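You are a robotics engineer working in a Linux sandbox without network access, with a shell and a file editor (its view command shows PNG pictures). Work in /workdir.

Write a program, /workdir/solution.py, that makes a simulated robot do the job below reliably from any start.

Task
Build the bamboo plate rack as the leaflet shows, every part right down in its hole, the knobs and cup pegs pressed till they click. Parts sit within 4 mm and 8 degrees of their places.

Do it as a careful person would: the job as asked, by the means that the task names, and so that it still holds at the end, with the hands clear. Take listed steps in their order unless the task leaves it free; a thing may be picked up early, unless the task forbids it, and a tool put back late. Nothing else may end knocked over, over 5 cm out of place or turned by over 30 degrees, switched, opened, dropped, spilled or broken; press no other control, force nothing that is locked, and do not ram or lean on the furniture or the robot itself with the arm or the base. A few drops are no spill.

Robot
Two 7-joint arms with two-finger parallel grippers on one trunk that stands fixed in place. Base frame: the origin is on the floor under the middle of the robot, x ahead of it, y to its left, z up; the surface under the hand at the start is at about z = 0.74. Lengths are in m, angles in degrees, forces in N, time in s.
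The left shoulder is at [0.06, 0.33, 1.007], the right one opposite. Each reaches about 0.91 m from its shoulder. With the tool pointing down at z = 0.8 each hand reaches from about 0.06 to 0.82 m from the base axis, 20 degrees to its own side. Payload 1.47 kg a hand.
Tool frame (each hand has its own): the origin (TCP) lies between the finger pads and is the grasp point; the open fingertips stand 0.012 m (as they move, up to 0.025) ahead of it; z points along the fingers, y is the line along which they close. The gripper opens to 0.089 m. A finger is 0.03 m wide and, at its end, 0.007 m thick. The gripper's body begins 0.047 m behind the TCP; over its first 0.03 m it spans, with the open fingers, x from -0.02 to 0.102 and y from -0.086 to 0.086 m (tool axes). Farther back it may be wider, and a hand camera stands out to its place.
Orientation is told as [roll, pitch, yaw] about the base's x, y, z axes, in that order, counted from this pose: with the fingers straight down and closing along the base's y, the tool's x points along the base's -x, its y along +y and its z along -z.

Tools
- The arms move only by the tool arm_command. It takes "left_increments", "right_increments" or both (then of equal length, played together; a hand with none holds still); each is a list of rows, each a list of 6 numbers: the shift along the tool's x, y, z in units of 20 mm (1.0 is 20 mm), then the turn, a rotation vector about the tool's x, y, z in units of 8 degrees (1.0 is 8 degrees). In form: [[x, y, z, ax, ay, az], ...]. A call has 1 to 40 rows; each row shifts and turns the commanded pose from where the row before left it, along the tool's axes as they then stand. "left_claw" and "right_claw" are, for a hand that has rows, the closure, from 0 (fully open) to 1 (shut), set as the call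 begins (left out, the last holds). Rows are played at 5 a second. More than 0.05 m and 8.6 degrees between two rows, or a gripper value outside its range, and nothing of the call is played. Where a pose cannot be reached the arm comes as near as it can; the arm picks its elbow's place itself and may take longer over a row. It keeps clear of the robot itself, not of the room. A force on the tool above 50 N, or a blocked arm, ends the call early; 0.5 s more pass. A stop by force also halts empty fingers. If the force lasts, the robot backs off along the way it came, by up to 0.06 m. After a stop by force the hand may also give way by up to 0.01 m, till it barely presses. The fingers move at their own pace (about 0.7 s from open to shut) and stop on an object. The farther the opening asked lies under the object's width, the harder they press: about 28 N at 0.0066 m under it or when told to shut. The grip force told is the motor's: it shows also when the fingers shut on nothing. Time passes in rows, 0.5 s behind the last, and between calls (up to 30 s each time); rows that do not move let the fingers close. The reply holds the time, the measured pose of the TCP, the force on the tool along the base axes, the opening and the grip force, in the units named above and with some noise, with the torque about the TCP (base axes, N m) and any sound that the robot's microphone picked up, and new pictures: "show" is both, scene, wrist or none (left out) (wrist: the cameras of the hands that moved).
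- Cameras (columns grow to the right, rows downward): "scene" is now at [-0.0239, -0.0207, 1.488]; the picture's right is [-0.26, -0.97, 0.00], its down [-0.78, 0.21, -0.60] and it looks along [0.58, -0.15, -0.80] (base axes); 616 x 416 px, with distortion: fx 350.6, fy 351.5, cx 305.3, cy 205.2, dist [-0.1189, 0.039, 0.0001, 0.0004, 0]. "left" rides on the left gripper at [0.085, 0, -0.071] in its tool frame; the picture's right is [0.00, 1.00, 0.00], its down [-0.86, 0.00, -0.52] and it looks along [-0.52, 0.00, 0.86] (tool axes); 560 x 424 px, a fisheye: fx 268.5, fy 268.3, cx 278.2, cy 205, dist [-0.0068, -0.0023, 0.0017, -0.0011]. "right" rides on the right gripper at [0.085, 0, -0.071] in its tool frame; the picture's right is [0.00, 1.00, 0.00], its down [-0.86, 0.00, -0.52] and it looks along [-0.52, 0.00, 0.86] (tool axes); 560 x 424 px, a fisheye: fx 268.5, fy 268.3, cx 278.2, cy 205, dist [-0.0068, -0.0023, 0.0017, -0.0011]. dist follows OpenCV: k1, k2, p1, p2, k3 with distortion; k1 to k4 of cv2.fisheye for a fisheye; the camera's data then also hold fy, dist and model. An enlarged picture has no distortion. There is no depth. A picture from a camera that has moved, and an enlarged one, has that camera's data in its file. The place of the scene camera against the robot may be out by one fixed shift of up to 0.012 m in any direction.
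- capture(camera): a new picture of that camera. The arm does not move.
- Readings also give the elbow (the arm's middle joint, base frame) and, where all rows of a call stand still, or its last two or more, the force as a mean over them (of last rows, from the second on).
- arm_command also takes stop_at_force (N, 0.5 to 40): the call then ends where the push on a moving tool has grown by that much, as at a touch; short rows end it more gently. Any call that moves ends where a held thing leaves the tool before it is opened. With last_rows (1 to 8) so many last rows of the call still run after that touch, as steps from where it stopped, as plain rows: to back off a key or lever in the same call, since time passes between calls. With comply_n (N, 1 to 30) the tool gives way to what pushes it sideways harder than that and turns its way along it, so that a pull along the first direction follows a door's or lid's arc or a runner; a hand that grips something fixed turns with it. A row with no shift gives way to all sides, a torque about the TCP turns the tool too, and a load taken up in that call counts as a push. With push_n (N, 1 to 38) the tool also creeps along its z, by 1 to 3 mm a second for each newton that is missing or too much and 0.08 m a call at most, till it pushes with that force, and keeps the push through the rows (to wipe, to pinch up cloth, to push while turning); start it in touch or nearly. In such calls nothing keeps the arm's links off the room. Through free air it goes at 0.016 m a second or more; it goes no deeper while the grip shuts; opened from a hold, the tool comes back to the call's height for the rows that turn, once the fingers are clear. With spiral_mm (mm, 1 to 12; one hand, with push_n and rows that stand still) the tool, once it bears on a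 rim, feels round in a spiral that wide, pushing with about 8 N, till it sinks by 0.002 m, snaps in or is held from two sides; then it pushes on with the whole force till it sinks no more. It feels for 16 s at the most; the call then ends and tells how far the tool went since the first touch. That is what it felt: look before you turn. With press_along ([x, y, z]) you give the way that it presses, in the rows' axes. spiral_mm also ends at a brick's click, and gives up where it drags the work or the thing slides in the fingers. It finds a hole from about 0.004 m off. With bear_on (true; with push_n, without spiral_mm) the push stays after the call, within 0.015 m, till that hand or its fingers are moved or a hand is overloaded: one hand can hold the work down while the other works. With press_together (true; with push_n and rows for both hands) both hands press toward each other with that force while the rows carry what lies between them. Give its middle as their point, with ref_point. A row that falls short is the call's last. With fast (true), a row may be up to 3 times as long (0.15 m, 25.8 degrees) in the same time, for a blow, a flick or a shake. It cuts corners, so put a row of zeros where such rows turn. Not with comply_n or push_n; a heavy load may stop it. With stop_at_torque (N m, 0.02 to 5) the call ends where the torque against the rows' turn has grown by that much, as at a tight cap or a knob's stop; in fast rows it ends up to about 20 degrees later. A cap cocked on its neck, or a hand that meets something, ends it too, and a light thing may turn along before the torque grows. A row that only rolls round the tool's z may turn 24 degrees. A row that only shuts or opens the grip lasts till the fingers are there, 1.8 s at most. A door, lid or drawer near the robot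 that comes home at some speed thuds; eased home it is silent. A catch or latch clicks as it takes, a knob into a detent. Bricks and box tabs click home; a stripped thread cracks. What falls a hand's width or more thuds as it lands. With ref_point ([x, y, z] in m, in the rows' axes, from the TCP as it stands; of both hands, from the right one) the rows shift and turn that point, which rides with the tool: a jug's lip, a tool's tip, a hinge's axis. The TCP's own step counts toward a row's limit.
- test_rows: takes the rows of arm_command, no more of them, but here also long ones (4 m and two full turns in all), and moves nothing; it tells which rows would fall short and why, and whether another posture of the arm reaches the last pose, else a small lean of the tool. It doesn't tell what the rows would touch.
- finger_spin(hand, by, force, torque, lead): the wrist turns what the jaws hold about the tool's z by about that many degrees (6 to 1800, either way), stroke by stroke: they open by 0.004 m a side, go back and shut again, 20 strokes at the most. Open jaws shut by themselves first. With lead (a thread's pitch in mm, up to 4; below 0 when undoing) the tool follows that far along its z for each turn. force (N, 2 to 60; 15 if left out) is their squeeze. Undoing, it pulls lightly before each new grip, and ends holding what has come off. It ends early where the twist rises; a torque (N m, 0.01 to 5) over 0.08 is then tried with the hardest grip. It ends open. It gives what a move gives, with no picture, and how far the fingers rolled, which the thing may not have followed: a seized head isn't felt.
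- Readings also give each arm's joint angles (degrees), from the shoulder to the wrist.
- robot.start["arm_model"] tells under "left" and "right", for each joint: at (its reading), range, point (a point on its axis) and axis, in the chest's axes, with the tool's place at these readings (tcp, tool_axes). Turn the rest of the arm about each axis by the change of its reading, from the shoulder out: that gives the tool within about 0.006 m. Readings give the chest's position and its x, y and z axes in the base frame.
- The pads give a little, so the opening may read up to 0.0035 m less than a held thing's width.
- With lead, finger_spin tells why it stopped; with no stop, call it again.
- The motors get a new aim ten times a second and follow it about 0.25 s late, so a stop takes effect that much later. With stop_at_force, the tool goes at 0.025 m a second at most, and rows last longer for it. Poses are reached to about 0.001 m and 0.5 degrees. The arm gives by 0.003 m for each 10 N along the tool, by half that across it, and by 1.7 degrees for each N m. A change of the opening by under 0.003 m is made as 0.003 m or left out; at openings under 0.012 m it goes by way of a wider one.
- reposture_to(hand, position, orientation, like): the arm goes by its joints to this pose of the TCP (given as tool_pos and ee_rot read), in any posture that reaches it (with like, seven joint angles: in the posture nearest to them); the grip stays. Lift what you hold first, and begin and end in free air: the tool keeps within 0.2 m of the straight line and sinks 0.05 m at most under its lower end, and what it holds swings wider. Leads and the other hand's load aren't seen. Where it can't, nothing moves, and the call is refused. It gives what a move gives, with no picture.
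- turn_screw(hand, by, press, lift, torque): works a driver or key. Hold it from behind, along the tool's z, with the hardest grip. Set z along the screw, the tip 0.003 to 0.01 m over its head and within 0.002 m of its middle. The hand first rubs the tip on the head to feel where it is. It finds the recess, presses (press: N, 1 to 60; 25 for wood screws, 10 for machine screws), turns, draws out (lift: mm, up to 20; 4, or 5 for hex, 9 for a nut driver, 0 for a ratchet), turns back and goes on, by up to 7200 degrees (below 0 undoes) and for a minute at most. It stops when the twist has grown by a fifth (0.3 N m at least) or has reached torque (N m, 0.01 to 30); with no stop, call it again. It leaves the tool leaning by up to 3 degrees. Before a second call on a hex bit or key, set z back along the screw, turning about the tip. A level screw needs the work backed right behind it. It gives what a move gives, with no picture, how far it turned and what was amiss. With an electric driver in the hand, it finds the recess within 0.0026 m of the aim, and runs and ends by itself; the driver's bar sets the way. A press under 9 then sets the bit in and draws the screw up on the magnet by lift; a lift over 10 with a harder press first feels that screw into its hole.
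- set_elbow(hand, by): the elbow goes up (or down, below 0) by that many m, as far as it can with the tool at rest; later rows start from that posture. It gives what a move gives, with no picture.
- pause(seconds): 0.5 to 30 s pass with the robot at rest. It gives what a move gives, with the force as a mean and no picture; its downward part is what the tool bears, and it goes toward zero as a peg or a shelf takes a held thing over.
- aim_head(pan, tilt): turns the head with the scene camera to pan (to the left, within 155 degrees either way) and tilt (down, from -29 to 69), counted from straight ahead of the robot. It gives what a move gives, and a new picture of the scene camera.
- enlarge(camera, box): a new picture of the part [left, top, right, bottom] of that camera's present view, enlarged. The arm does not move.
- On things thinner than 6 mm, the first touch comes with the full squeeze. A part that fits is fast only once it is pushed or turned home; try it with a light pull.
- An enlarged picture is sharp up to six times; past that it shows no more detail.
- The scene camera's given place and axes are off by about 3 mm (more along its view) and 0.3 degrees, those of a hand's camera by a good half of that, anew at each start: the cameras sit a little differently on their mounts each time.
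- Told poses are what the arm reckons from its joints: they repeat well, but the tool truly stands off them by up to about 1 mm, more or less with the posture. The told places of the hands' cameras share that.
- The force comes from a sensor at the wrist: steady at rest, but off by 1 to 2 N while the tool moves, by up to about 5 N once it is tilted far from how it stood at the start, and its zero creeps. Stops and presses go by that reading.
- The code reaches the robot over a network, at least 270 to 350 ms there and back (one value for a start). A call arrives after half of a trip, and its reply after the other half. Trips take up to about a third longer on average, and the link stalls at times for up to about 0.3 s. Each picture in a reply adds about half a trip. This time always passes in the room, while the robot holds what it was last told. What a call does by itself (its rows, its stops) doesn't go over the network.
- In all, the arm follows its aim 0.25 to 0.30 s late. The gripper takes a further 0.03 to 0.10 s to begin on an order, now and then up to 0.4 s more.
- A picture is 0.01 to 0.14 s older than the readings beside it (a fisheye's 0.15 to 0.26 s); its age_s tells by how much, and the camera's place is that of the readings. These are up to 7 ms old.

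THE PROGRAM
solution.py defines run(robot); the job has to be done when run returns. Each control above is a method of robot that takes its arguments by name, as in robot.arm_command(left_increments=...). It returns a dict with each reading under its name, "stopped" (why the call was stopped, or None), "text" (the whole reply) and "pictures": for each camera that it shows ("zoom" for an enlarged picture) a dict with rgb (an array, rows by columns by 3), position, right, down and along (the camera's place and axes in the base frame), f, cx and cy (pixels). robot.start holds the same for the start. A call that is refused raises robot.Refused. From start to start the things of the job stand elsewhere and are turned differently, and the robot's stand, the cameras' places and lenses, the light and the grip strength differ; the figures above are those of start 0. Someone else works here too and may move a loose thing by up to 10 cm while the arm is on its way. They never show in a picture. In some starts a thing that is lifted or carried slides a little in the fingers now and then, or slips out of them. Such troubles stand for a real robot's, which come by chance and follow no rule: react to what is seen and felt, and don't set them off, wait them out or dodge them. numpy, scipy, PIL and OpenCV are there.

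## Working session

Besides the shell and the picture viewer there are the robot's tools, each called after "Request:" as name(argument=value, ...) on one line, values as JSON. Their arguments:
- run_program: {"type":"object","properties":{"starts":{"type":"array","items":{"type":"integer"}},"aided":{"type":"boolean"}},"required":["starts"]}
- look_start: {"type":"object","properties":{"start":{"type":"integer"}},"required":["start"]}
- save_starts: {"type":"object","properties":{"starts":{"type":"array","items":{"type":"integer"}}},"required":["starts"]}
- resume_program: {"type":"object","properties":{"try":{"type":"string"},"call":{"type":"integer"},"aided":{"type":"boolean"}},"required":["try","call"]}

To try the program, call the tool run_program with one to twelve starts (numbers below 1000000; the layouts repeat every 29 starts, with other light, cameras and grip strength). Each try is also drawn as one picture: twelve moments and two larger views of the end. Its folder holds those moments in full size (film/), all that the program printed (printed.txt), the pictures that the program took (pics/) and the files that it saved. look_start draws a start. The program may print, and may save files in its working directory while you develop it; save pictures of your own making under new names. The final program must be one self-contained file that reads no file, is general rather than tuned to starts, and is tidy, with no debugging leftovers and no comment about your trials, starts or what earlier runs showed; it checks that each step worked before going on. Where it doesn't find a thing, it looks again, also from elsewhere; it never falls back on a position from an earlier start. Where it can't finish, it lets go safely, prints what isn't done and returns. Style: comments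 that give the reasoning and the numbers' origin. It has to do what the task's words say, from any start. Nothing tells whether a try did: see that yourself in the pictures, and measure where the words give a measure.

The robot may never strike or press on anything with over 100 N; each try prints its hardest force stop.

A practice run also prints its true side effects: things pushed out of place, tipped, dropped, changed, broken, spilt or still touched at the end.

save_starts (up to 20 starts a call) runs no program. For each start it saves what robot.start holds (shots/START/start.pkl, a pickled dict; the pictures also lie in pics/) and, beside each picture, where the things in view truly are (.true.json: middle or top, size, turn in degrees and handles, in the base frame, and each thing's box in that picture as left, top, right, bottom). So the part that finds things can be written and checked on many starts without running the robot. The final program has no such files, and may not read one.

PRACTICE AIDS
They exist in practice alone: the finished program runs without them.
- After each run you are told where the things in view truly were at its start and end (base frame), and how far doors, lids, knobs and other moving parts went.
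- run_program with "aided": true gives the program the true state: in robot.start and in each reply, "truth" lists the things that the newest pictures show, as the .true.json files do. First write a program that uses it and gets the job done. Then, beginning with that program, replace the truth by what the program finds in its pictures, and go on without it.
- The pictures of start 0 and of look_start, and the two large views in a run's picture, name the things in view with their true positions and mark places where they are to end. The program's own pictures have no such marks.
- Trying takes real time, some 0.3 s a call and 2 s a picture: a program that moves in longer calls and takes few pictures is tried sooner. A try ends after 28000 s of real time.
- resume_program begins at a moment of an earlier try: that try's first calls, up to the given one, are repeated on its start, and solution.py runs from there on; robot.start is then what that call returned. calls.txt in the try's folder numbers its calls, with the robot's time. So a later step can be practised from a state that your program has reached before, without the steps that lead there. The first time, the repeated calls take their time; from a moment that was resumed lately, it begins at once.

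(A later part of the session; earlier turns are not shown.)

Request:
run_program(starts=[29,30,31,32,33,34,35,36,37,38,39,40])

```text
start 29: the program ran to its end; ended at 908 s after 433 calls; force stops 0; side effects: none; picture: runs/038_start29/film.png
truly, at the start (base frame, m): plate rack frame middle [0.498, -0.094, 0.758], turned -89.0 degrees; plate hoop middle [0.406, 0.193, 0.791], turned -9.0 degrees; plate hoop middle [0.446, 0.187, 0.791], turned -9.0 degrees; plate hoop middle [0.485, 0.181, 0.791], turned -9.0 degrees; plate hoop middle [0.525, 0.175, 0.791], turned -9.0 degrees; plate hoop middle [0.564, 0.169, 0.791], turned -9.0 degrees; plate hoop middle [0.604, 0.163, 0.791], turned -9.0 degrees; plate hoop middle [0.643, 0.157, 0.791], turned -9.0 degrees; cup rail middle [0.356, -0.116, 0.748], turned -82.0 degrees; rack post middle [0.6, -0.355, 0.813], turned -90.0 degrees; rack post middle [0.6, -0.415, 0.813], turned -90.0 degrees; spoon pot middle [0.54, -0.565, 0.782], turned 54.0 degrees; post knob middle [0.416, -0.416, 0.751], turned -123.0 degrees; post knob middle [0.365, -0.354, 0.751], turned -4.0 degrees; cup peg middle [0.54, -0.355, 0.787], turned -90.0 degrees; cup peg middle [0.54, -0.415, 0.787], turned -90.0 degrees
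truly, at the end (base frame, m): plate rack frame middle [0.498, -0.094, 0.758], turned -89.0 degrees; plate hoop middle [0.468, -0.164, 0.807], turned -89.0 degrees; plate hoop middle [0.468, -0.128, 0.807], turned -89.0 degrees; plate hoop middle [0.467, -0.092, 0.807], turned -89.0 degrees; plate hoop middle [0.468, -0.058, 0.807], turned -89.0 degrees; plate hoop middle [0.467, -0.02, 0.807], turned -90.0 degrees; plate hoop middle [0.466, 0.052, 0.807], turned -89.0 degrees; plate hoop middle [0.467, 0.016, 0.807], turned 91.0 degrees; cup rail middle [0.57, -0.094, 0.876], turned -89.0 degrees; rack post middle [0.568, 0.057, 0.825], turned -44.0 degrees; rack post middle [0.571, -0.243, 0.825], turned 0.0 degrees; spoon pot middle [0.47, -0.222, 0.802], turned 115.0 degrees; post knob middle [0.568, 0.057, 0.895], turned -31.0 degrees; post knob middle [0.571, -0.243, 0.895], turned -3.0 degrees; cup peg middle [0.571, -0.187, 0.911], turned 15.0 degrees; cup peg middle [0.57, -0.125, 0.911], turned 30.0 degrees
The rack is built.
 t=908

start 30: the program ran to its end; ended at 920 s after 432 calls; force stops 0; side effects: none; picture: runs/038_start30/film.png
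truly, at the start (base frame, m): plate rack frame middle [0.474, -0.018, 0.758], turned -87.0 degrees; plate hoop middle [0.405, 0.231, 0.791], turned 12.0 degrees; plate hoop middle [0.445, 0.239, 0.791], turned 12.0 degrees; plate hoop middle [0.484, 0.247, 0.791], turned 12.0 degrees; plate hoop middle [0.523, 0.256, 0.791], turned 12.0 degrees; plate hoop middle [0.562, 0.264, 0.791], turned 12.0 degrees; plate hoop middle [0.601, 0.272, 0.791], turned 12.0 degrees; plate hoop middle [0.64, 0.28, 0.791], turned 12.0 degrees; cup rail middle [0.286, 0.009, 0.748], turned -89.0 degrees; rack post middle [0.559, -0.246, 0.813], turned -84.0 degrees; rack post middle [0.565, -0.306, 0.813], turned -84.0 degrees; spoon pot middle [0.358, -0.419, 0.782], turned 60.0 degrees; post knob middle [0.305, -0.219, 0.751], turned 109.0 degrees; post knob middle [0.3, -0.315, 0.751], turned -170.0 degrees; cup peg middle [0.499, -0.253, 0.787], turned -84.0 degrees; cup peg middle [0.505, -0.312, 0.787], turned -84.0 degrees
truly, at the end (base frame, m): plate rack frame middle [0.474, -0.018, 0.758], turned -87.0 degrees; plate hoop middle [0.447, -0.089, 0.807], turned 93.0 degrees; plate hoop middle [0.446, -0.053, 0.807], turned -87.0 degrees; plate hoop middle [0.444, -0.017, 0.807], turned -87.0 degrees; plate hoop middle [0.442, 0.019, 0.807], turned -87.0 degrees; plate hoop middle [0.44, 0.055, 0.807], turned -87.0 degrees; plate hoop middle [0.438, 0.089, 0.807], turned -87.0 degrees; plate hoop middle [0.436, 0.127, 0.807], turned -87.0 degrees; cup rail middle [0.545, -0.015, 0.876], turned -87.0 degrees; rack post middle [0.553, -0.164, 0.825], turned -70.0 degrees; rack post middle [0.538, 0.135, 0.825], turned -55.0 degrees; spoon pot middle [0.45, -0.148, 0.802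], turned 168.0 degrees; post knob middle [0.553, -0.164, 0.895], turned -128.0 degrees; post knob middle [0.538, 0.135, 0.895], turned 118.0 degrees; cup peg middle [0.547, -0.046, 0.911], turned -85.0 degrees; cup peg middle [0.54, 0.078, 0.911], turned 50.0 degrees
The rack is built.
 t=920

start 31: the program ran to its end; ended at 935 s after 450 calls; force stops 0; side effects: none; picture: runs/038_start31/film.png
truly, at the start (base frame, m): plate rack frame middle [0.546, -0.121, 0.758], turned -90.0 degrees; plate hoop middle [0.352, 0.189, 0.791], turned -5.0 degrees; plate hoop middle [0.392, 0.186, 0.791], turned -5.0 degrees; plate hoop middle [0.432, 0.182, 0.791], turned -5.0 degrees; plate hoop middle [0.472, 0.179, 0.791], turned -5.0 degrees; plate hoop middle [0.512, 0.175, 0.791], turned -5.0 degrees; plate hoop middle [0.552, 0.172, 0.791], turned -5.0 degrees; plate hoop middle [0.591, 0.168, 0.791], turned -5.0 degrees; cup rail middle [0.378, -0.116, 0.748], turned 73.0 degrees; rack post middle [0.604, -0.375, 0.813], turned -96.0 degrees; rack post middle [0.598, -0.435, 0.813], turned -96.0 degrees; spoon pot middle [0.463, -0.523, 0.782], turned -54.0 degrees; post knob middle [0.33, -0.33, 0.751], turned 85.0 degrees; post knob middle [0.4, -0.435, 0.751], turned 102.0 degrees; cup peg middle [0.544, -0.369, 0.787], turned -96.0 degrees; cup peg middle [0.538, -0.429, 0.787], turned -96.0 degrees
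truly, at the end (base frame, m): plate rack frame middle [0.546, -0.121, 0.758], turned -90.0 degrees; plate hoop middle [0.516, -0.193, 0.807], turned -90.0 degrees; plate hoop middle [0.516, -0.155, 0.807], turned -90.0 degrees; plate hoop middle [0.516, -0.119, 0.807], turned -90.0 degrees; plate hoop middle [0.516, -0.083, 0.807], turned -90.0 degrees; plate hoop middle [0.516, -0.047, 0.807], turned -90.0 degrees; plate hoop middle [0.515, 0.025, 0.807], turned -90.0 degrees; plate hoop middle [0.515, -0.011, 0.807], turned 90.0 degrees; cup rail middle [0.618, -0.121, 0.876], turned 90.0 degrees; rack post middle [0.619, -0.271, 0.825], turned -86.0 degrees; rack post middle [0.617, 0.029, 0.825], turned -123.0 degrees; spoon pot middle [0.518, -0.249, 0.802], turned 67.0 degrees; post knob middle [0.619, -0.271, 0.895], turned -18.0 degrees; post knob middle [0.617, 0.029, 0.895], turned 72.0 degrees; cup peg middle [0.618, -0.152, 0.911], turned -101.0 degrees; cup peg middle [0.619, -0.214, 0.911], turned 20.0 degrees
Trying again: the post has slipped out of the fingers.
The rack is built.
fpost0 againpost t=935

start 32: the program ran to its end; ended at 900 s after 447 calls; force stops 0; side effects: none; picture: runs/038_start32/film.png
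truly, at the start (base frame, m): plate rack frame middle [0.55, -0.033, 0.758], turned -94.0 degrees; plate hoop middle [0.547, 0.294, 0.791], turned -8.0 degrees; plate hoop middle [0.587, 0.289, 0.791], turned -8.0 degrees; plate hoop middle [0.626, 0.283, 0.791], turned -8.0 degrees; plate hoop middle [0.666, 0.278, 0.791], turned -8.0 degrees; plate hoop middle [0.705, 0.272, 0.791], turned -8.0 degrees; plate hoop middle [0.745, 0.266, 0.791], turned -8.0 degrees; plate hoop middle [0.785, 0.261, 0.791], turned -8.0 degrees; cup rail middle [0.401, 0.01, 0.748], turned -94.0 degrees; rack post middle [0.65, -0.308, 0.813], turned -98.0 degrees; rack post middle [0.642, -0.367, 0.813], turned -98.0 degrees; spoon pot middle [0.438, -0.375, 0.782], turned -98.0 degrees; post knob middle [0.435, -0.243, 0.751], turned -22.0 degrees; post knob middle [0.408, -0.311, 0.751], turned -146.0 degrees; cup peg middle [0.591, -0.3, 0.787], turned -98.0 degrees; cup peg middle [0.583, -0.359, 0.787], turned -98.0 degrees
truly, at the end (base frame, m): plate rack frame middle [0.549, -0.032, 0.758], turned -94.0 degrees; plate hoop middle [0.515, -0.1, 0.807], turned -94.0 degrees; plate hoop middle [0.517, -0.066, 0.807], turned -94.0 degrees; plate hoop middle [0.52, -0.028, 0.807], turned 86.0 degrees; plate hoop middle [0.522, 0.008, 0.807], turned -94.0 degrees; plate hoop middle [0.525, 0.044, 0.807], turned -94.0 degrees; plate hoop middle [0.526, 0.08, 0.807], turned -94.0 degrees; plate hoop middle [0.528, 0.114, 0.807], turned -94.0 degrees; cup rail middle [0.621, -0.037, 0.876], turned -94.0 degrees; rack post middle [0.611, -0.187, 0.825], turned -151.0 degrees; rack post middle [0.631, 0.112, 0.825], turned -121.0 degrees; spoon pot middle [0.512, -0.158, 0.802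], turned -12.0 degrees; post knob middle [0.631, 0.112, 0.895], turned -56.0 degrees; post knob middle [0.611, -0.187, 0.895], turned -121.0 degrees; cup peg middle [0.619, -0.068, 0.911], turned -92.0 degrees; cup peg middle [0.615, -0.13, 0.911], turned -91.0 degrees
The rack is built.
slidrail[0,1,3] slidhoop[0,-1,-4] slidhoop[0,-1,-4] sphoop6/19s againhoop slidhoop[-3,-5,-6] t=899

start 33: the program ran to its end; ended at 748 s after 305 calls; force stops 0; side effects: none; picture: runs/038_start33/film.png
truly, at the start (base frame, m): plate rack frame middle [0.526, -0.104, 0.758], turned -83.0 degrees; plate hoop middle [0.383, 0.195, 0.791], turned -6.0 degrees; plate hoop middle [0.423, 0.191, 0.791], turned -6.0 degrees; plate hoop middle [0.463, 0.187, 0.791], turned -6.0 degrees; plate hoop middle [0.502, 0.183, 0.791], turned -6.0 degrees; plate hoop middle [0.542, 0.178, 0.791], turned -6.0 degrees; plate hoop middle [0.582, 0.174, 0.791], turned -6.0 degrees; plate hoop middle [0.622, 0.17, 0.791], turned -6.0 degrees; cup rail middle [0.365, -0.13, 0.748], turned -90.0 degrees; rack post middle [0.624, -0.397, 0.813], turned -104.0 degrees; rack post middle [0.609, -0.455, 0.813], turned -104.0 degrees; spoon pot middle [0.362, -0.393, 0.782], turned 90.0 degrees; post knob middle [0.428, -0.322, 0.751], turned 179.0 degrees; post knob middle [0.422, -0.482, 0.751], turned 68.0 degrees; cup peg middle [0.566, -0.382, 0.787], turned -104.0 degrees; cup peg middle [0.551, -0.44, 0.787], turned -104.0 degrees
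truly, at the end (base frame, m): plate rack frame middle [0.526, -0.104, 0.758], turned -83.0 degrees; plate hoop middle [0.383, 0.195, 0.791], turned -6.0 degrees; plate hoop middle [0.423, 0.191, 0.791], turned -6.0 degrees; plate hoop middle [0.463, 0.187, 0.791], turned -6.0 degrees; plate hoop middle [0.502, 0.183, 0.791], turned -6.0 degrees; plate hoop middle [0.542, 0.178, 0.791], turned -6.0 degrees; plate hoop middle [0.582, 0.174, 0.791], turned -6.0 degrees; plate hoop middle [0.622, 0.17, 0.791], turned -6.0 degrees; cup rail middle [0.591, -0.042, 0.854], turned -83.0 degrees; rack post middle [0.615, -0.244, 0.825], turned -84.0 degrees; rack post middle [0.579, 0.057, 0.826], turned -78.0 degrees; spoon pot middle [0.362, -0.393, 0.782], turned 90.0 degrees; post knob middle [0.428, -0.322, 0.751], turned 179.0 degrees; post knob middle [0.422, -0.482, 0.751], turned 68.0 degrees; cup peg middle [0.566, -0.382, 0.787], turned -104.0 degrees; cup peg middle [0.551, -0.44, 0.787], turned -104.0 degrees
  stands 0.07
Trying again: the cup rail isn't right down.
Trying again: the cup rail isn't where it was.
Trying again: the fallen cup rail can't be found.
Stopped: the fallen cup rail can't be found.
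Not fitted: cup rail, knob, knob, cup peg, cup peg, cup peg, cup peg, hoop, hoop, hoop, hoop, hoop, hoop, hoop, pot
pushrail f? f? f? f? f? f? f? f? t=747

start 34: the program ran to its end; ended at 903 s after 444 calls; force stops 0; side effects: none; picture: runs/038_start34/film.png
truly, at the start (base frame, m): plate rack frame middle [0.543, -0.031, 0.758], turned -85.0 degrees; plate hoop middle [0.46, 0.298, 0.791], turned -5.0 degrees; plate hoop middle [0.499, 0.295, 0.791], turned -5.0 degrees; plate hoop middle [0.539, 0.292, 0.791], turned -5.0 degrees; plate hoop middle [0.579, 0.288, 0.791], turned -5.0 degrees; plate hoop middle [0.619, 0.285, 0.791], turned -5.0 degrees; plate hoop middle [0.659, 0.281, 0.791], turned -5.0 degrees; plate hoop middle [0.699, 0.278, 0.791], turned -5.0 degrees; cup rail middle [0.387, -0.011, 0.748], turned -92.0 degrees; rack post middle [0.6, -0.255, 0.813], turned -90.0 degrees; rack post middle [0.6, -0.315, 0.813], turned -90.0 degrees; spoon pot middle [0.43, -0.424, 0.782], turned 35.0 degrees; post knob middle [0.378, -0.238, 0.751], turned 43.0 degrees; post knob middle [0.329, -0.294, 0.751], turned -38.0 degrees; cup peg middle [0.54, -0.255, 0.787], turned -90.0 degrees; cup peg middle [0.54, -0.315, 0.787], turned -90.0 degrees
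truly, at the end (base frame, m): plate rack frame middle [0.543, -0.031, 0.758], turned -85.0 degrees; plate hoop middle [0.52, -0.103, 0.807], turned -85.0 degrees; plate hoop middle [0.517, -0.069, 0.807], turned -85.0 degrees; plate hoop middle [0.513, -0.031, 0.807], turned -85.0 degrees; plate hoop middle [0.51, 0.005, 0.807], turned -85.0 degrees; plate hoop middle [0.507, 0.04, 0.807], turned -85.0 degrees; plate hoop middle [0.504, 0.074, 0.807], turned -85.0 degrees; plate hoop middle [0.5, 0.112, 0.807], turned -85.0 degrees; cup rail middle [0.615, -0.024, 0.876], turned -85.0 degrees; rack post middle [0.629, -0.174, 0.825], turned -83.0 degrees; rack post middle [0.601, 0.125, 0.825], turned -67.0 degrees; spoon pot middle [0.526, -0.16, 0.802], turned 86.0 degrees; post knob middle [0.601, 0.125, 0.895], turned 110.0 degrees; post knob middle [0.629, -0.174, 0.895], turned -153.0 degrees; cup peg middle [0.618, -0.055, 0.911], turned -83.0 degrees; cup peg middle [0.624, -0.117, 0.911], turned -98.0 degrees
The rack is built.
slidhoop[-1,-1,-3] againpot t=903

start 35: the program ran to its end; ended at 972 s after 464 calls; force stops 0; side effects: none; picture: runs/038_start35/film.png
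truly, at the start (base frame, m): plate rack frame middle [0.541, -0.033, 0.758], turned -96.0 degrees; plate hoop middle [0.447, 0.271, 0.791], turned 0.0 degrees; plate hoop middle [0.487, 0.271, 0.791], turned 0.0 degrees; plate hoop middle [0.527, 0.271, 0.791], turned 0.0 degrees; plate hoop middle [0.567, 0.271, 0.791], turned 0.0 degrees; plate hoop middle [0.607, 0.271, 0.791], turned 0.0 degrees; plate hoop middle [0.647, 0.272, 0.791], turned 0.0 degrees; plate hoop middle [0.687, 0.272, 0.791], turned 0.0 degrees; cup rail middle [0.344, -0.035, 0.748], turned -91.0 degrees; rack post middle [0.605, -0.259, 0.813], turned -86.0 degrees; rack post middle [0.61, -0.319, 0.813], turned -86.0 degrees; spoon pot middle [0.537, -0.427, 0.782], turned -68.0 degrees; post knob middle [0.404, -0.199, 0.751], turned 178.0 degrees; post knob middle [0.375, -0.348, 0.751], turned -8.0 degrees; cup peg middle [0.545, -0.263, 0.787], turned -86.0 degrees; cup peg middle [0.55, -0.323, 0.787], turned -86.0 degrees
truly, at the end (base frame, m): plate rack frame middle [0.541, -0.033, 0.758], turned -96.0 degrees; plate hoop middle [0.503, -0.099, 0.807], turned 84.0 degrees; plate hoop middle [0.508, -0.064, 0.807], turned -96.0 degrees; plate hoop middle [0.511, -0.028, 0.807], turned -96.0 degrees; plate hoop middle [0.515, 0.008, 0.807], turned -96.0 degrees; plate hoop middle [0.519, 0.044, 0.807], turned 84.0 degrees; plate hoop middle [0.523, 0.08, 0.807], turned -96.0 degrees; plate hoop middle [0.527, 0.115, 0.807], turned -96.0 degrees; cup rail middle [0.612, -0.042, 0.876], turned -96.0 degrees; rack post middle [0.628, 0.107, 0.825], turned -39.0 degrees; rack post middle [0.596, -0.191, 0.825], turned -143.0 degrees; spoon pot middle [0.497, -0.158, 0.802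], turned -29.0 degrees; post knob middle [0.596, -0.191, 0.895], turned -54.0 degrees; post knob middle [0.628, 0.107, 0.895], turned -33.0 degrees; cup peg middle [0.602, -0.135, 0.911], turned -98.0 degrees; cup peg middle [0.609, -0.073, 0.911], turned 22.0 degrees
Trying again: the hoop has slipped out of the fingers.
The rack is built.
fhoop78 againhoop slidhoop[0,1,-6] t=972

start 36: the program ran to its end; ended at 440 s after 202 calls; force stops 0; side effects: none; picture: runs/038_start36/film.png
truly, at the start (base frame, m): plate rack frame middle [0.594, 0.024, 0.758], turned -93.0 degrees; plate hoop middle [0.389, 0.328, 0.791], turned -2.0 degrees; plate hoop middle [0.429, 0.327, 0.791], turned -2.0 degrees; plate hoop middle [0.469, 0.326, 0.791], turned -2.0 degrees; plate hoop middle [0.509, 0.325, 0.791], turned -2.0 degrees; plate hoop middle [0.549, 0.324, 0.791], turned -2.0 degrees; plate hoop middle [0.589, 0.323, 0.791], turned -2.0 degrees; plate hoop middle [0.629, 0.322, 0.791], turned -2.0 degrees; cup rail middle [0.44, 0.041, 0.748], turned -94.0 degrees; rack post middle [0.662, -0.231, 0.813], turned -99.0 degrees; rack post middle [0.652, -0.29, 0.813], turned -99.0 degrees; spoon pot middle [0.439, -0.423, 0.782], turned 95.0 degrees; post knob middle [0.435, -0.194, 0.751], turned 77.0 degrees; post knob middle [0.425, -0.355, 0.751], turned -36.0 degrees; cup peg middle [0.603, -0.221, 0.787], turned -99.0 degrees; cup peg middle [0.593, -0.28, 0.787], turned -99.0 degrees
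truly, at the end (base frame, m): plate rack frame middle [0.594, 0.024, 0.758], turned -93.0 degrees; plate hoop middle [0.389, 0.328, 0.791], turned -2.0 degrees; plate hoop middle [0.429, 0.327, 0.791], turned -2.0 degrees; plate hoop middle [0.469, 0.326, 0.791], turned -2.0 degrees; plate hoop middle [0.509, 0.325, 0.791], turned -2.0 degrees; plate hoop middle [0.549, 0.324, 0.791], turned -2.0 degrees; plate hoop middle [0.589, 0.323, 0.791], turned -2.0 degrees; plate hoop middle [0.629, 0.322, 0.791], turned -2.0 degrees; cup rail middle [0.666, 0.02, 0.876], turned -93.0 degrees; rack post middle [0.657, -0.13, 0.826], turned -97.0 degrees; rack post middle [0.674, 0.169, 0.826], turned -78.0 degrees; spoon pot middle [0.439, -0.423, 0.782], turned 95.0 degrees; post knob middle [0.657, -0.129, 0.895], turned 73.0 degrees; post knob middle [0.674, 0.169, 0.896], turned 79.0 degrees; cup peg middle [0.603, -0.221, 0.787], turned -99.0 degrees; cup peg middle [0.593, -0.28, 0.787], turned -99.0 degrees
Trying again: the cup rail isn't where it was.
  found True cup rail [-30. -62.]
Trying again: the cup rail has slipped out of the fingers.
Trying again: the right hand has no clear way.
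Trying again: the right hand has no clear way.
Trying again: the right hand has no clear way.
Trying again: the right hand has no clear way.
Trying again: the right hand has no clear way.
Trying again: the right hand has no clear way.
Trying again: the right hand has no clear way.
Stopped: the right hand has no clear way.
The hands aren't clear: the right hand has no clear way.
Not fitted: knob, cup peg, cup peg, cup peg, cup peg, hoop, hoop, hoop, hoop, hoop, hoop, hoop, pot
slidpost[0,0,3] pushpost slidpost[3,0,5] againpost frail0 t=440

start 37: the program ran to its end; ended at 819 s after 349 calls; force stops 0; side effects: none; picture: runs/038_start37/film.png
truly, at the start (base frame, m): plate rack frame middle [0.502, -0.004, 0.758], turned -86.0 degrees; plate hoop middle [0.478, 0.251, 0.791], turned -1.0 degrees; plate hoop middle [0.518, 0.25, 0.791], turned -1.0 degrees; plate hoop middle [0.558, 0.249, 0.791], turned -1.0 degrees; plate hoop middle [0.598, 0.248, 0.791], turned -1.0 degrees; plate hoop middle [0.638, 0.247, 0.791], turned -1.0 degrees; plate hoop middle [0.678, 0.246, 0.791], turned -1.0 degrees; plate hoop middle [0.718, 0.245, 0.791], turned -1.0 degrees; cup rail middle [0.361, -0.043, 0.748], turned -88.0 degrees; rack post middle [0.573, -0.289, 0.813], turned -85.0 degrees; rack post middle [0.578, -0.349, 0.813], turned -85.0 degrees; spoon pot middle [0.49, -0.477, 0.782], turned 9.0 degrees; post knob middle [0.356, -0.291, 0.751], turned 178.0 degrees; post knob middle [0.382, -0.377, 0.751], turned -70.0 degrees; cup peg middle [0.513, -0.295, 0.787], turned -85.0 degrees; cup peg middle [0.518, -0.354, 0.787], turned -85.0 degrees
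truly, at the end (base frame, m): plate rack frame middle [0.502, -0.004, 0.758], turned -86.0 degrees; plate hoop middle [0.478, 0.251, 0.791], turned -1.0 degrees; plate hoop middle [0.518, 0.25, 0.791], turned -1.0 degrees; plate hoop middle [0.558, 0.249, 0.791], turned -1.0 degrees; plate hoop middle [0.598, 0.248, 0.791], turned -1.0 degrees; plate hoop middle [0.638, 0.247, 0.791], turned -1.0 degrees; plate hoop middle [0.678, 0.246, 0.791], turned -1.0 degrees; plate hoop middle [0.718, 0.245, 0.791], turned -1.0 degrees; cup rail middle [0.574, 0.0, 0.876], turned -86.0 degrees; rack post middle [0.564, 0.15, 0.825], turned 36.0 degrees; rack post middle [0.584, -0.149, 0.825], turned 3.0 degrees; spoon pot middle [0.49, -0.477, 0.782], turned 9.0 degrees; post knob middle [0.584, -0.149, 0.896], turned -164.0 degrees; post knob middle [0.564, 0.15, 0.896], turned -95.0 degrees; cup peg middle [0.635, 0.022, 0.748], turned 168.0 degrees; cup peg middle [0.576, -0.031, 0.911], turned 33.0 degrees
  stands 0.24
Trying again: the cup peg isn't right down.
Trying again: the cup peg isn't where it was.
Trying again: no hand reaches both a cup peg and its seat.
Trying again: no hand reaches both a cup peg and its seat.
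Trying again: no hand reaches both a cup peg and its seat.
Trying again: no hand reaches both a cup peg and its seat.
Trying again: no hand reaches both a cup peg and its seat.
Stopped: no hand reaches both a cup peg and its seat.
Not fitted: cup peg, hoop, hoop, hoop, hoop, hoop, hoop, hoop, pot
slid peg[0,0,-7] push peg f peg90 f peg91 f peg108 f peg92 f peg92 f peg92 f peg90 t=819

start 38: the program ran to its end; ended at 913 s after 448 calls; force stops 0; side effects: none; picture: runs/038_start38/film.png
truly, at the start (base frame, m): plate rack frame middle [0.449, -0.003, 0.758], turned -86.0 degrees; plate hoop middle [0.34, 0.284, 0.791], turned 5.0 degrees; plate hoop middle [0.38, 0.287, 0.791], turned 5.0 degrees; plate hoop middle [0.419, 0.291, 0.791], turned 5.0 degrees; plate hoop middle [0.459, 0.294, 0.791], turned 5.0 degrees; plate hoop middle [0.499, 0.298, 0.791], turned 5.0 degrees; plate hoop middle [0.539, 0.301, 0.791], turned 5.0 degrees; plate hoop middle [0.579, 0.304, 0.791], turned 5.0 degrees; cup rail middle [0.275, -0.012, 0.748], turned -105.0 degrees; rack post middle [0.471, -0.242, 0.813], turned -94.0 degrees; rack post middle [0.467, -0.302, 0.813], turned -94.0 degrees; spoon pot middle [0.346, -0.481, 0.782], turned 153.0 degrees; post knob middle [0.283, -0.237, 0.751], turned -5.0 degrees; post knob middle [0.372, -0.382, 0.751], turned -161.0 degrees; cup peg middle [0.411, -0.238, 0.787], turned -94.0 degrees; cup peg middle [0.407, -0.298, 0.787], turned -94.0 degrees
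truly, at the end (base frame, m): plate rack frame middle [0.449, -0.003, 0.758], turned -86.0 degrees; plate hoop middle [0.424, -0.075, 0.807], turned 94.0 degrees; plate hoop middle [0.421, -0.039, 0.807], turned -86.0 degrees; plate hoop middle [0.419, -0.003, 0.807], turned -86.0 degrees; plate hoop middle [0.417, 0.033, 0.807], turned -86.0 degrees; plate hoop middle [0.414, 0.069, 0.807], turned -86.0 degrees; plate hoop middle [0.411, 0.104, 0.807], turned -86.0 degrees; plate hoop middle [0.41, 0.141, 0.807], turned -86.0 degrees; cup rail middle [0.521, 0.001, 0.876], turned -86.0 degrees; rack post middle [0.53, -0.149, 0.825], turned -162.0 degrees; rack post middle [0.511, 0.151, 0.825], turned -58.0 degrees; spoon pot middle [0.427, -0.133, 0.802], turned 157.0 degrees; post knob middle [0.511, 0.151, 0.895], turned 58.0 degrees; post knob middle [0.53, -0.149, 0.895], turned -142.0 degrees; cup peg middle [0.519, 0.032, 0.911], turned -88.0 degrees; cup peg middle [0.523, -0.03, 0.911], turned -148.0 degrees
The rack is built.
sphoop16/20s pushhoop t=912

start 39: the program ran to its end; ended at 995 s after 470 calls; force stops 0; side effects: none; picture: runs/038_start39/film.png
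truly, at the start (base frame, m): plate rack frame middle [0.575, 0.015, 0.758], turned -87.0 degrees; plate hoop middle [0.482, 0.302, 0.791], turned 9.0 degrees; plate hoop middle [0.522, 0.308, 0.791], turned 9.0 degrees; plate hoop middle [0.562, 0.314, 0.791], turned 9.0 degrees; plate hoop middle [0.601, 0.32, 0.791], turned 9.0 degrees; plate hoop middle [0.641, 0.326, 0.791], turned 9.0 degrees; plate hoop middle [0.68, 0.332, 0.791], turned 9.0 degrees; plate hoop middle [0.72, 0.339, 0.791], turned 9.0 degrees; cup rail middle [0.406, 0.034, 0.748], turned -84.0 degrees; rack post middle [0.65, -0.205, 0.813], turned -90.0 degrees; rack post middle [0.65, -0.265, 0.813], turned -90.0 degrees; spoon pot middle [0.433, -0.354, 0.782], turned -40.0 degrees; post knob middle [0.398, -0.191, 0.751], turned 70.0 degrees; post knob middle [0.433, -0.257, 0.751], turned 14.0 degrees; cup peg middle [0.59, -0.205, 0.787], turned -90.0 degrees; cup peg middle [0.59, -0.265, 0.787], turned -90.0 degrees
truly, at the end (base frame, m): plate rack frame middle [0.574, 0.015, 0.758], turned -87.0 degrees; plate hoop middle [0.548, -0.057, 0.807], turned 93.0 degrees; plate hoop middle [0.546, -0.021, 0.807], turned -87.0 degrees; plate hoop middle [0.544, 0.015, 0.807], turned -87.0 degrees; plate hoop middle [0.542, 0.051, 0.807], turned -87.0 degrees; plate hoop middle [0.539, 0.087, 0.807], turned -87.0 degrees; plate hoop middle [0.537, 0.123, 0.807], turned -87.0 degrees; plate hoop middle [0.535, 0.159, 0.807], turned -87.0 degrees; cup rail middle [0.645, 0.018, 0.876], turned -87.0 degrees; rack post middle [0.654, -0.131, 0.825], turned -147.0 degrees; rack post middle [0.637, 0.168, 0.825], turned -72.0 degrees; spoon pot middle [0.552, -0.114, 0.802], turned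 54.0 degrees; post knob middle [0.637, 0.168, 0.895], turned 152.0 degrees; post knob middle [0.654, -0.131, 0.895], turned 17.0 degrees; cup peg middle [0.643, 0.049, 0.911], turned -86.0 degrees; cup peg middle [0.64, 0.111, 0.911], turned -86.0 degrees
Trying again: the knob isn't where it was.
  found True knob [ 20. -74.]
The rack is built.
sphoop16/20s pushhoop t=995

start 40: the program ran to its end; ended at 897 s after 431 calls; force stops 0; side effects: none; picture: runs/038_start40/film.png
truly, at the start (base frame, m): plate rack frame middle [0.537, -0.017, 0.758], turned -93.0 degrees; plate hoop middle [0.394, 0.259, 0.791], turned 8.0 degrees; plate hoop middle [0.433, 0.265, 0.791], turned 8.0 degrees; plate hoop middle [0.473, 0.271, 0.791], turned 8.0 degrees; plate hoop middle [0.512, 0.277, 0.791], turned 8.0 degrees; plate hoop middle [0.552, 0.282, 0.791], turned 8.0 degrees; plate hoop middle [0.592, 0.288, 0.791], turned 8.0 degrees; plate hoop middle [0.631, 0.294, 0.791], turned 8.0 degrees; cup rail middle [0.361, 0.022, 0.748], turned -73.0 degrees; rack post middle [0.557, -0.266, 0.813], turned -72.0 degrees; rack post middle [0.576, -0.323, 0.813], turned -72.0 degrees; spoon pot middle [0.344, -0.311, 0.782], turned 107.0 degrees; post knob middle [0.334, -0.203, 0.751], turned -49.0 degrees; post knob middle [0.415, -0.43, 0.751], turned 71.0 degrees; cup peg middle [0.5, -0.284, 0.787], turned -72.0 degrees; cup peg middle [0.518, -0.342, 0.787], turned -72.0 degrees
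truly, at the end (base frame, m): plate rack frame middle [0.537, -0.017, 0.758], turned -93.0 degrees; plate hoop middle [0.503, -0.085, 0.807], turned 87.0 degrees; plate hoop middle [0.505, -0.049, 0.807], turned -93.0 degrees; plate hoop middle [0.508, -0.013, 0.807], turned -93.0 degrees; plate hoop middle [0.509, 0.021, 0.807], turned -93.0 degrees; plate hoop middle [0.512, 0.059, 0.807], turned 87.0 degrees; plate hoop middle [0.514, 0.095, 0.807], turned -94.0 degrees; plate hoop middle [0.516, 0.129, 0.807], turned -94.0 degrees; cup rail middle [0.608, -0.022, 0.876], turned -94.0 degrees; rack post middle [0.618, 0.128, 0.825], turned -31.0 degrees; rack post middle [0.6, -0.171, 0.825], turned -122.0 degrees; spoon pot middle [0.5, -0.143, 0.802], turned -62.0 degrees; post knob middle [0.618, 0.128, 0.895], turned 55.0 degrees; post knob middle [0.6, -0.171, 0.895], turned -7.0 degrees; cup peg middle [0.614, 0.071, 0.911], turned 44.0 degrees; cup peg middle [0.61, 0.009, 0.911], turned 44.0 degrees
The rack is built.
 t=897
```

```bash
cd /workdir && ls && wc -l src/*.py && cat ev.sh && ./ev.sh 038_start33 2 220 | head -80
```

```text
build.py
dev
ev.sh
fits.sh
last.sh
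mont.py
pics
runs
shots
solution.py
src
src_old1
src_old2
src_old3
src_old4
src_old5
src_old6
src_old7
start0
tr.sh
v
  272 src/a_geometry.py
  420 src/b_vision.py
  314 src/c_hand.py
  877 src/d_job.py
 1883 total
#!/bin/bash
# ev.sh run step [width]: the events of a step
d=$(ls -d /workdir/runs/$1* | head -1); awk -v s="==== step $2 " 'index($0,"==== step")==1{p=index($0,s)==1} p' $d/trace.txt | grep -v "miss \[\| capture \| enlarge " | sed -E "s/ J \[[^]]*\]//; s/'(t_claw|eft_claw|ght_claw)': /c/; s/stopped in row/STOP/; s/\{|\}|'//g; s/, /,/g" | cut -c1-${3:-150}
==== step 2 cup rail call 76
77 t=165.9 r n=1 [0.6151,-0.246,0.9491] [0.5,0.0,-23.5] F [0.1,0.2,-0.7] w 0.0283 0.1 c0.68 
78 t=172.2 r n=0 [0.3643,-0.1295,0.9499] [-0.1,0.0,90.3] F [0.5,0.2,-0.3] w 0.0283 0.2  
79 t=174.7 r n=8 [0.3643,-0.1298,0.797] [-0.1,0.0,89.8] F [0.3,0.3,-0.6] w 0.0445 0.0 c0.5 
    fit_080_15_sight hole [-1.43 -5.25 -0.10 | 0.02 0.01 -1.00] sup 0.73 sw -0.16 n=89
81 t=176.8 r n=1 [0.3626,-0.1358,0.7885] [0.0,0.0,89.1] F [0.2,0.3,-0.5] w 0.0445 0.2 c0.5 
82 t=178.7 r n=5 [0.3627,-0.1356,0.7671] [0.0,0.1,89.1] F [0.2,0.1,-0.5] w 0.0445 0.0 at_force: 5,c0.5 
83 t=180.4 r n=3 [0.3626,-0.1355,0.7673] [0.0,0.1,89.1] F [0.4,0.3,-0.2] w 0.026 27.7 c1.0 
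84 t=181.9 r n=3 [0.3625,-0.1345,0.7815] [0.0,0.2,89.1] F [-0.1,0.4,-1.2] w 0.026 28.2 c1.0 
85 t=183.1 r n=1 [0.362,-0.1353,0.8016] [0.0,0.2,89.1] F [0.2,0.3,-1.6] w 0.026 27.6 c1.0 
86 t=184.6 r n=0 [0.4341,-0.097,0.8774] [0.2,-0.5,92.9] F [0.5,0.5,-1.2] w 0.026 28.3  
87 t=186.6 r n=0 [0.5987,-0.0965,0.9556] [-0.1,0.0,96.6] F [0.4,-0.4,-1.3] w 0.026 28.2  
88 t=188.0 r n=3 [0.5983,-0.0964,0.9559] [-0.2,0.0,96.6] F [0.4,-0.2,-1.1] w 0.026 28.0 c1.0 
90 t=190.1 r n=3 [0.598,-0.0967,0.9311] [-0.2,0.0,96.6] F [0.4,0.2,-1.2] w 0.026 28.2 c1.0 
    fit_091_16_hand0 hole [-0.00 0.25 0.06 | -0.10 -0.21 0.08] sup 0.70 sw -0.15 n=170
      held change [-0.   0.3  0.1] plain sup 0.70
    fit_091_17_aim_at_seat hole [-0.22 -0.23 0.25 | 0.02 -0.03 0.03] sup 1.00 sw -0.29 n=473
92 t=192.3 r n=2 [0.598,-0.0967,0.9277] [-0.2,0.0,96.6] F [0.4,0.0,-1.4] w 0.026 27.4 c1.0 
93 t=198.0 r n=24 [0.5982,-0.0965,0.88] [-0.2,-0.4,96.6] F [0.0,0.5,0.5] w 0.026 28.4 at_force: 9,c1.0 
94 t=199.7 r n=3 [0.5988,-0.0969,0.8794] [0.0,0.1,96.6] F [0.0,0.2,-0.7] w 0.0365 0.1 c0.59 
95 t=202.0 r n=7 [0.598,-0.0966,0.9255] [0.0,0.1,96.6] F [0.1,0.2,-0.5] w 0.0365 0.1 c0.59 
    fit_096_18_stands hole [0.75 2.31 -0.21 | -1.65 0.90 0.11] sup 0.07 sw -0.05 n=8
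97 t=204.1 r n=3 [0.5979,-0.0964,0.9535] [0.0,0.1,96.6] F [0.3,-0.3,-0.2] w 0.0 22.9 c1.0 
98 t=205.6 r n=3 [0.5979,-0.0964,0.9533] [0.0,0.1,96.6] F [0.5,-0.3,-0.3] w 0.0 22.7 c1.0 
99 t=211.9 r n=27 [0.5984,-0.0965,0.8995] [0.0,0.1,96.6] F [0.1,0.2,-0.6] w 0.0 22.9 at_force: 4,c1.0 
100 t=214.1 r n=7 [0.598,-0.0968,0.9416] [0.0,0.1,96.6] F [0.1,0.3,-0.6] w 0.0 22.5 c1.0 
!!!! TROUBLE the cup rail isnt right down
101 t=216.4 r n=3 [0.5981,-0.0966,0.9254] [-0.1,0.1,96.6] F [0.3,0.3,-0.7] w 0.0441 0.0 c0.5 
    fit_102_19_sight hole [0.00 0.00 0.00 | 0.00 0.00 0.00] sup 0.00 sw 0.00 n=0
!!!! TROUBLE the cup rail isnt where it was
103 t=223.0 r n=0 [0.5376,-0.123,1.0198] [0.0,-0.2,-6.5] F [0.0,0.4,-1.1] w 0.0441 0.0  
104 t=224.9 r n=3 [0.5375,-0.1231,1.0198] [0.0,-0.2,-6.6] F [0.2,0.3,-1.1] w 0.0887 0.1 c0.0 
106 t=228.3 r n=0 [0.5376,-0.123,1.0198] [-0.1,-0.1,-96.6] F [0.2,0.4,-0.4] w 0.0887 0.0  
107 t=229.8 r n=3 [0.5375,-0.1231,1.0199] [0.0,-0.1,-96.5] F [0.2,0.4,-0.4] w 0.0887 0.1 c0.0 
109 t=233.1 r n=0 [0.5374,-0.1226,1.02] [-0.1,-0.1,173.3] F [0.4,0.1,-0.4] w 0.0887 0.0  
110 t=234.7 r n=3 [0.5375,-0.1227,1.02] [-0.1,-0.1,173.4] F [0.2,0.4,-0.5] w 0.0887 0.1 c0.0 
   fallen 19 [0.6074,-0.067,0.8159] lean 69 c[31,44,20] s0.23
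   truth []
112 t=253.4 r n=0 [0.36,-0.4399,1.0797] [0.2,0.0,-50.4] F [0.3,0.2,-0.5] w 0.0887 0.1  
113 t=254.9 r n=3 [0.3603,-0.4397,1.0798] [0.2,0.0,-50.5] F [0.4,0.2,-0.6] w 0.0887 0.0 c0.0 
114 t=256.2 l n=0 [0.3796,0.36,1.0797] [0.1,0.0,35.3] F [0.0,-0.2,-0.4] w 0.0887 0.1  
115 t=257.8 l n=3 [0.3796,0.3602,1.0797] [-0.1,0.0,35.5] F [0.1,0.0,-0.4] w 0.0887 0.1 c0.0 
117 t=261.0 l n=0 [0.4204,0.1008,1.0804] [0.0,-0.1,-2.5] F [0.0,0.4,-0.4] w 0.0887 0.0  
118 t=263.3 l n=3 [0.4203,0.0998,1.0796] [0.0,-0.1,-2.5] F [0.1,0.0,-0.4] w 0.0887 0.1 c0.0 
120 t=266.0 l n=0 [0.3596,0.4407,1.08] [0.2,-0.1,50.3] F [0.0,-0.2,-0.4] w 0.0887 0.0  
121 t=267.7 l n=3 [0.36,0.4402,1.0801] [0.2,-0.1,50.2] F [-0.1,-0.2,-0.2] w 0.0887 0.1 c0.0 
122 t=268.8 r n=0 [0.3601,-0.4599,1.08] [0.1,0.0,-53.4] F [0.3,0.3,-0.7] w 0.0887 0.1  
123 t=270.3 r n=3 [0.36,-0.4598,1.08] [0.1,0.0,-53.4] F [0.0,0.5,-0.8] w 0.0887 0.1 c0.0 
125 t=272.8 r n=0 [0.4202,-0.2186,1.0799] [-0.2,0.1,-12.9] F [0.2,0.2,-1.0] w 0.0887 0.1  
126 t=274.3 r n=3 [0.4199,-0.2198,1.0804] [0.0,0.1,-13.0] F [0.2,0.3,-0.4] w 0.0887 0.1 c0.0 
128 t=286.3 r n=0 [0.539,-0.1261,1.0197] [-0.1,0.2,-6.9] F [0.3,0.4,-0.9] w 0.0887 0.1  
129 t=287.8 r n=3 [0.5391,-0.1261,1.0202] [0.1,0.1,-7.0] F [0.1,0.4,-0.5] w 0.0887 0.1 c0.0 
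131 t=291.1 r n=0 [0.5381,-0.1256,1.0199] [-0.1,0.1,-96.9] F [0.1,0.3,-0.3] w 0.0887 0.0  
132 t=292.6 r n=3 [0.5381,-0.1256,1.0199] [-0.1,0.1,-96.8] F [0.2,0.0,-0.5] w 0.0887 0.0 c0.0 
134 t=296.0 r n=0 [0.5388,-0.1262,1.02] [0.1,-0.1,173.2] F [0.2,0.2,-0.5] w 0.0887 0.0  
135 t=297.5 r n=3 [0.5388,-0.1262,1.02] [0.1,-0.1,173.3] F [0.3,0.2,-0.7] w 0.0887 0.0 c0.0 
   fallen 6 [0.6151,-0.0663,0.7975] lean 95 c[41,20,21] s0.18
   truth []
137 t=315.8 r n=0 [0.3598,-0.4396,1.0795] [0.2,-0.2,-50.2] F [0.2,0.1,-0.6] w 0.0887 0.1  
138 t=317.4 r n=3 [0.3601,-0.4395,1.0796] [0.2,-0.2,-50.2] F [0.2,0.2,-0.2] w 0.0887 0.1 c0.0 
139 t=319.9 l n=0 [0.4596,0.2607,1.08] [-0.2,0.1,20.1] F [-0.1,0.1,-0.6] w 0.0887 0.1  
140 t=322.2 l n=3 [0.4596,0.2606,1.08] [-0.2,0.1,20.1] F [0.0,0.0,-0.5] w 0.0887 0.1 c0.0 
142 t=324.7 l n=0 [0.3398,0.0398,1.0798] [0.1,-0.2,-16.2] F [-0.2,-0.1,-0.6] w 0.0887 0.1  
143 t=326.2 l n=3 [0.3401,0.0399,1.0799] [0.0,-0.2,-16.1] F [0.4,-0.2,-0.6] w 0.0887 0.1 c0.0 
145 t=329.3 l n=0 [0.3598,0.4403,1.0796] [0.1,0.0,50.3] F [0.1,0.1,-0.7] w 0.0887 0.1  
146 t=330.8 l n=3 [0.3602,0.4399,1.0797] [0.1,0.0,50.2] F [0.2,0.0,-0.6] w 0.0887 0.2 c0.0 
147 t=332.4 r n=0 [0.4606,-0.3798,1.0799] [-0.1,0.2,-37.1] F [0.2,-0.1,-0.7] w 0.0887 0.1  
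148 t=333.9 r n=3 [0.4605,-0.3799,1.0799] [-0.1,0.2,-37.2] F [0.5,0.0,-0.5] w 0.0887 0.1 c0.0 
150 t=336.5 r n=0 [0.3399,-0.0794,1.0799] [0.0,0.1,11.8] F [0.4,0.7,-0.5] w 0.0887 0.0  
151 t=338.0 r n=3 [0.3402,-0.0798,1.0798] [-0.1,0.0,11.9] F [0.2,0.6,-0.8] w 0.0887 0.0 c0.0 
153 t=351.7 r n=0 [0.3597,-0.4407,1.0799] [0.2,0.1,-50.0] F [0.2,0.3,-1.2] w 0.0887 0.1  
154 t=353.2 r n=3 [0.3602,-0.4399,1.08] [0.0,0.0,-50.0] F [0.4,0.3,-0.6] w 0.0887 0.1 c0.0 
155 t=355.6 l n=0 [0.2628,0.1082,1.0199] [0.3,-0.1,-17.6] F [0.2,-0.2,-0.3] w 0.0887 0.0  
156 t=357.1 l n=3 [0.2629,0.1082,1.0198] [0.2,-0.1,-17.5] F [0.2,-0.1,-0.3] w 0.0887 0.0 c0.0 
158 t=360.5 l n=0 [0.2631,0.1087,1.0198] [0.1,-0.1,72.6] F [-0.1,-0.2,-0.4] w 0.0887 0.0  
159 t=361.9 l n=3 [0.263,0.1087,1.0197] [0.1,-0.1,72.5] F [-0.2,0.0,-0.4] w 0.0887 0.1 c0.0 
161 t=365.3 l n=0 [0.263,0.1087,1.0196] [0.2,-0.1,162.6] F [-0.1,-0.3,-0.3] w 0.0887 0.1  
162 t=366.8 l n=3 [0.263,0.1087,1.0197] [0.2,-0.1,162.5] F [0.2,-0.4,-0.2] w 0.0887 0.0 c0.0 
   fallen 14 [0.2834,-0.0507,0.7218] lean 149 c[34,40,43] s0.50
   truth []
```

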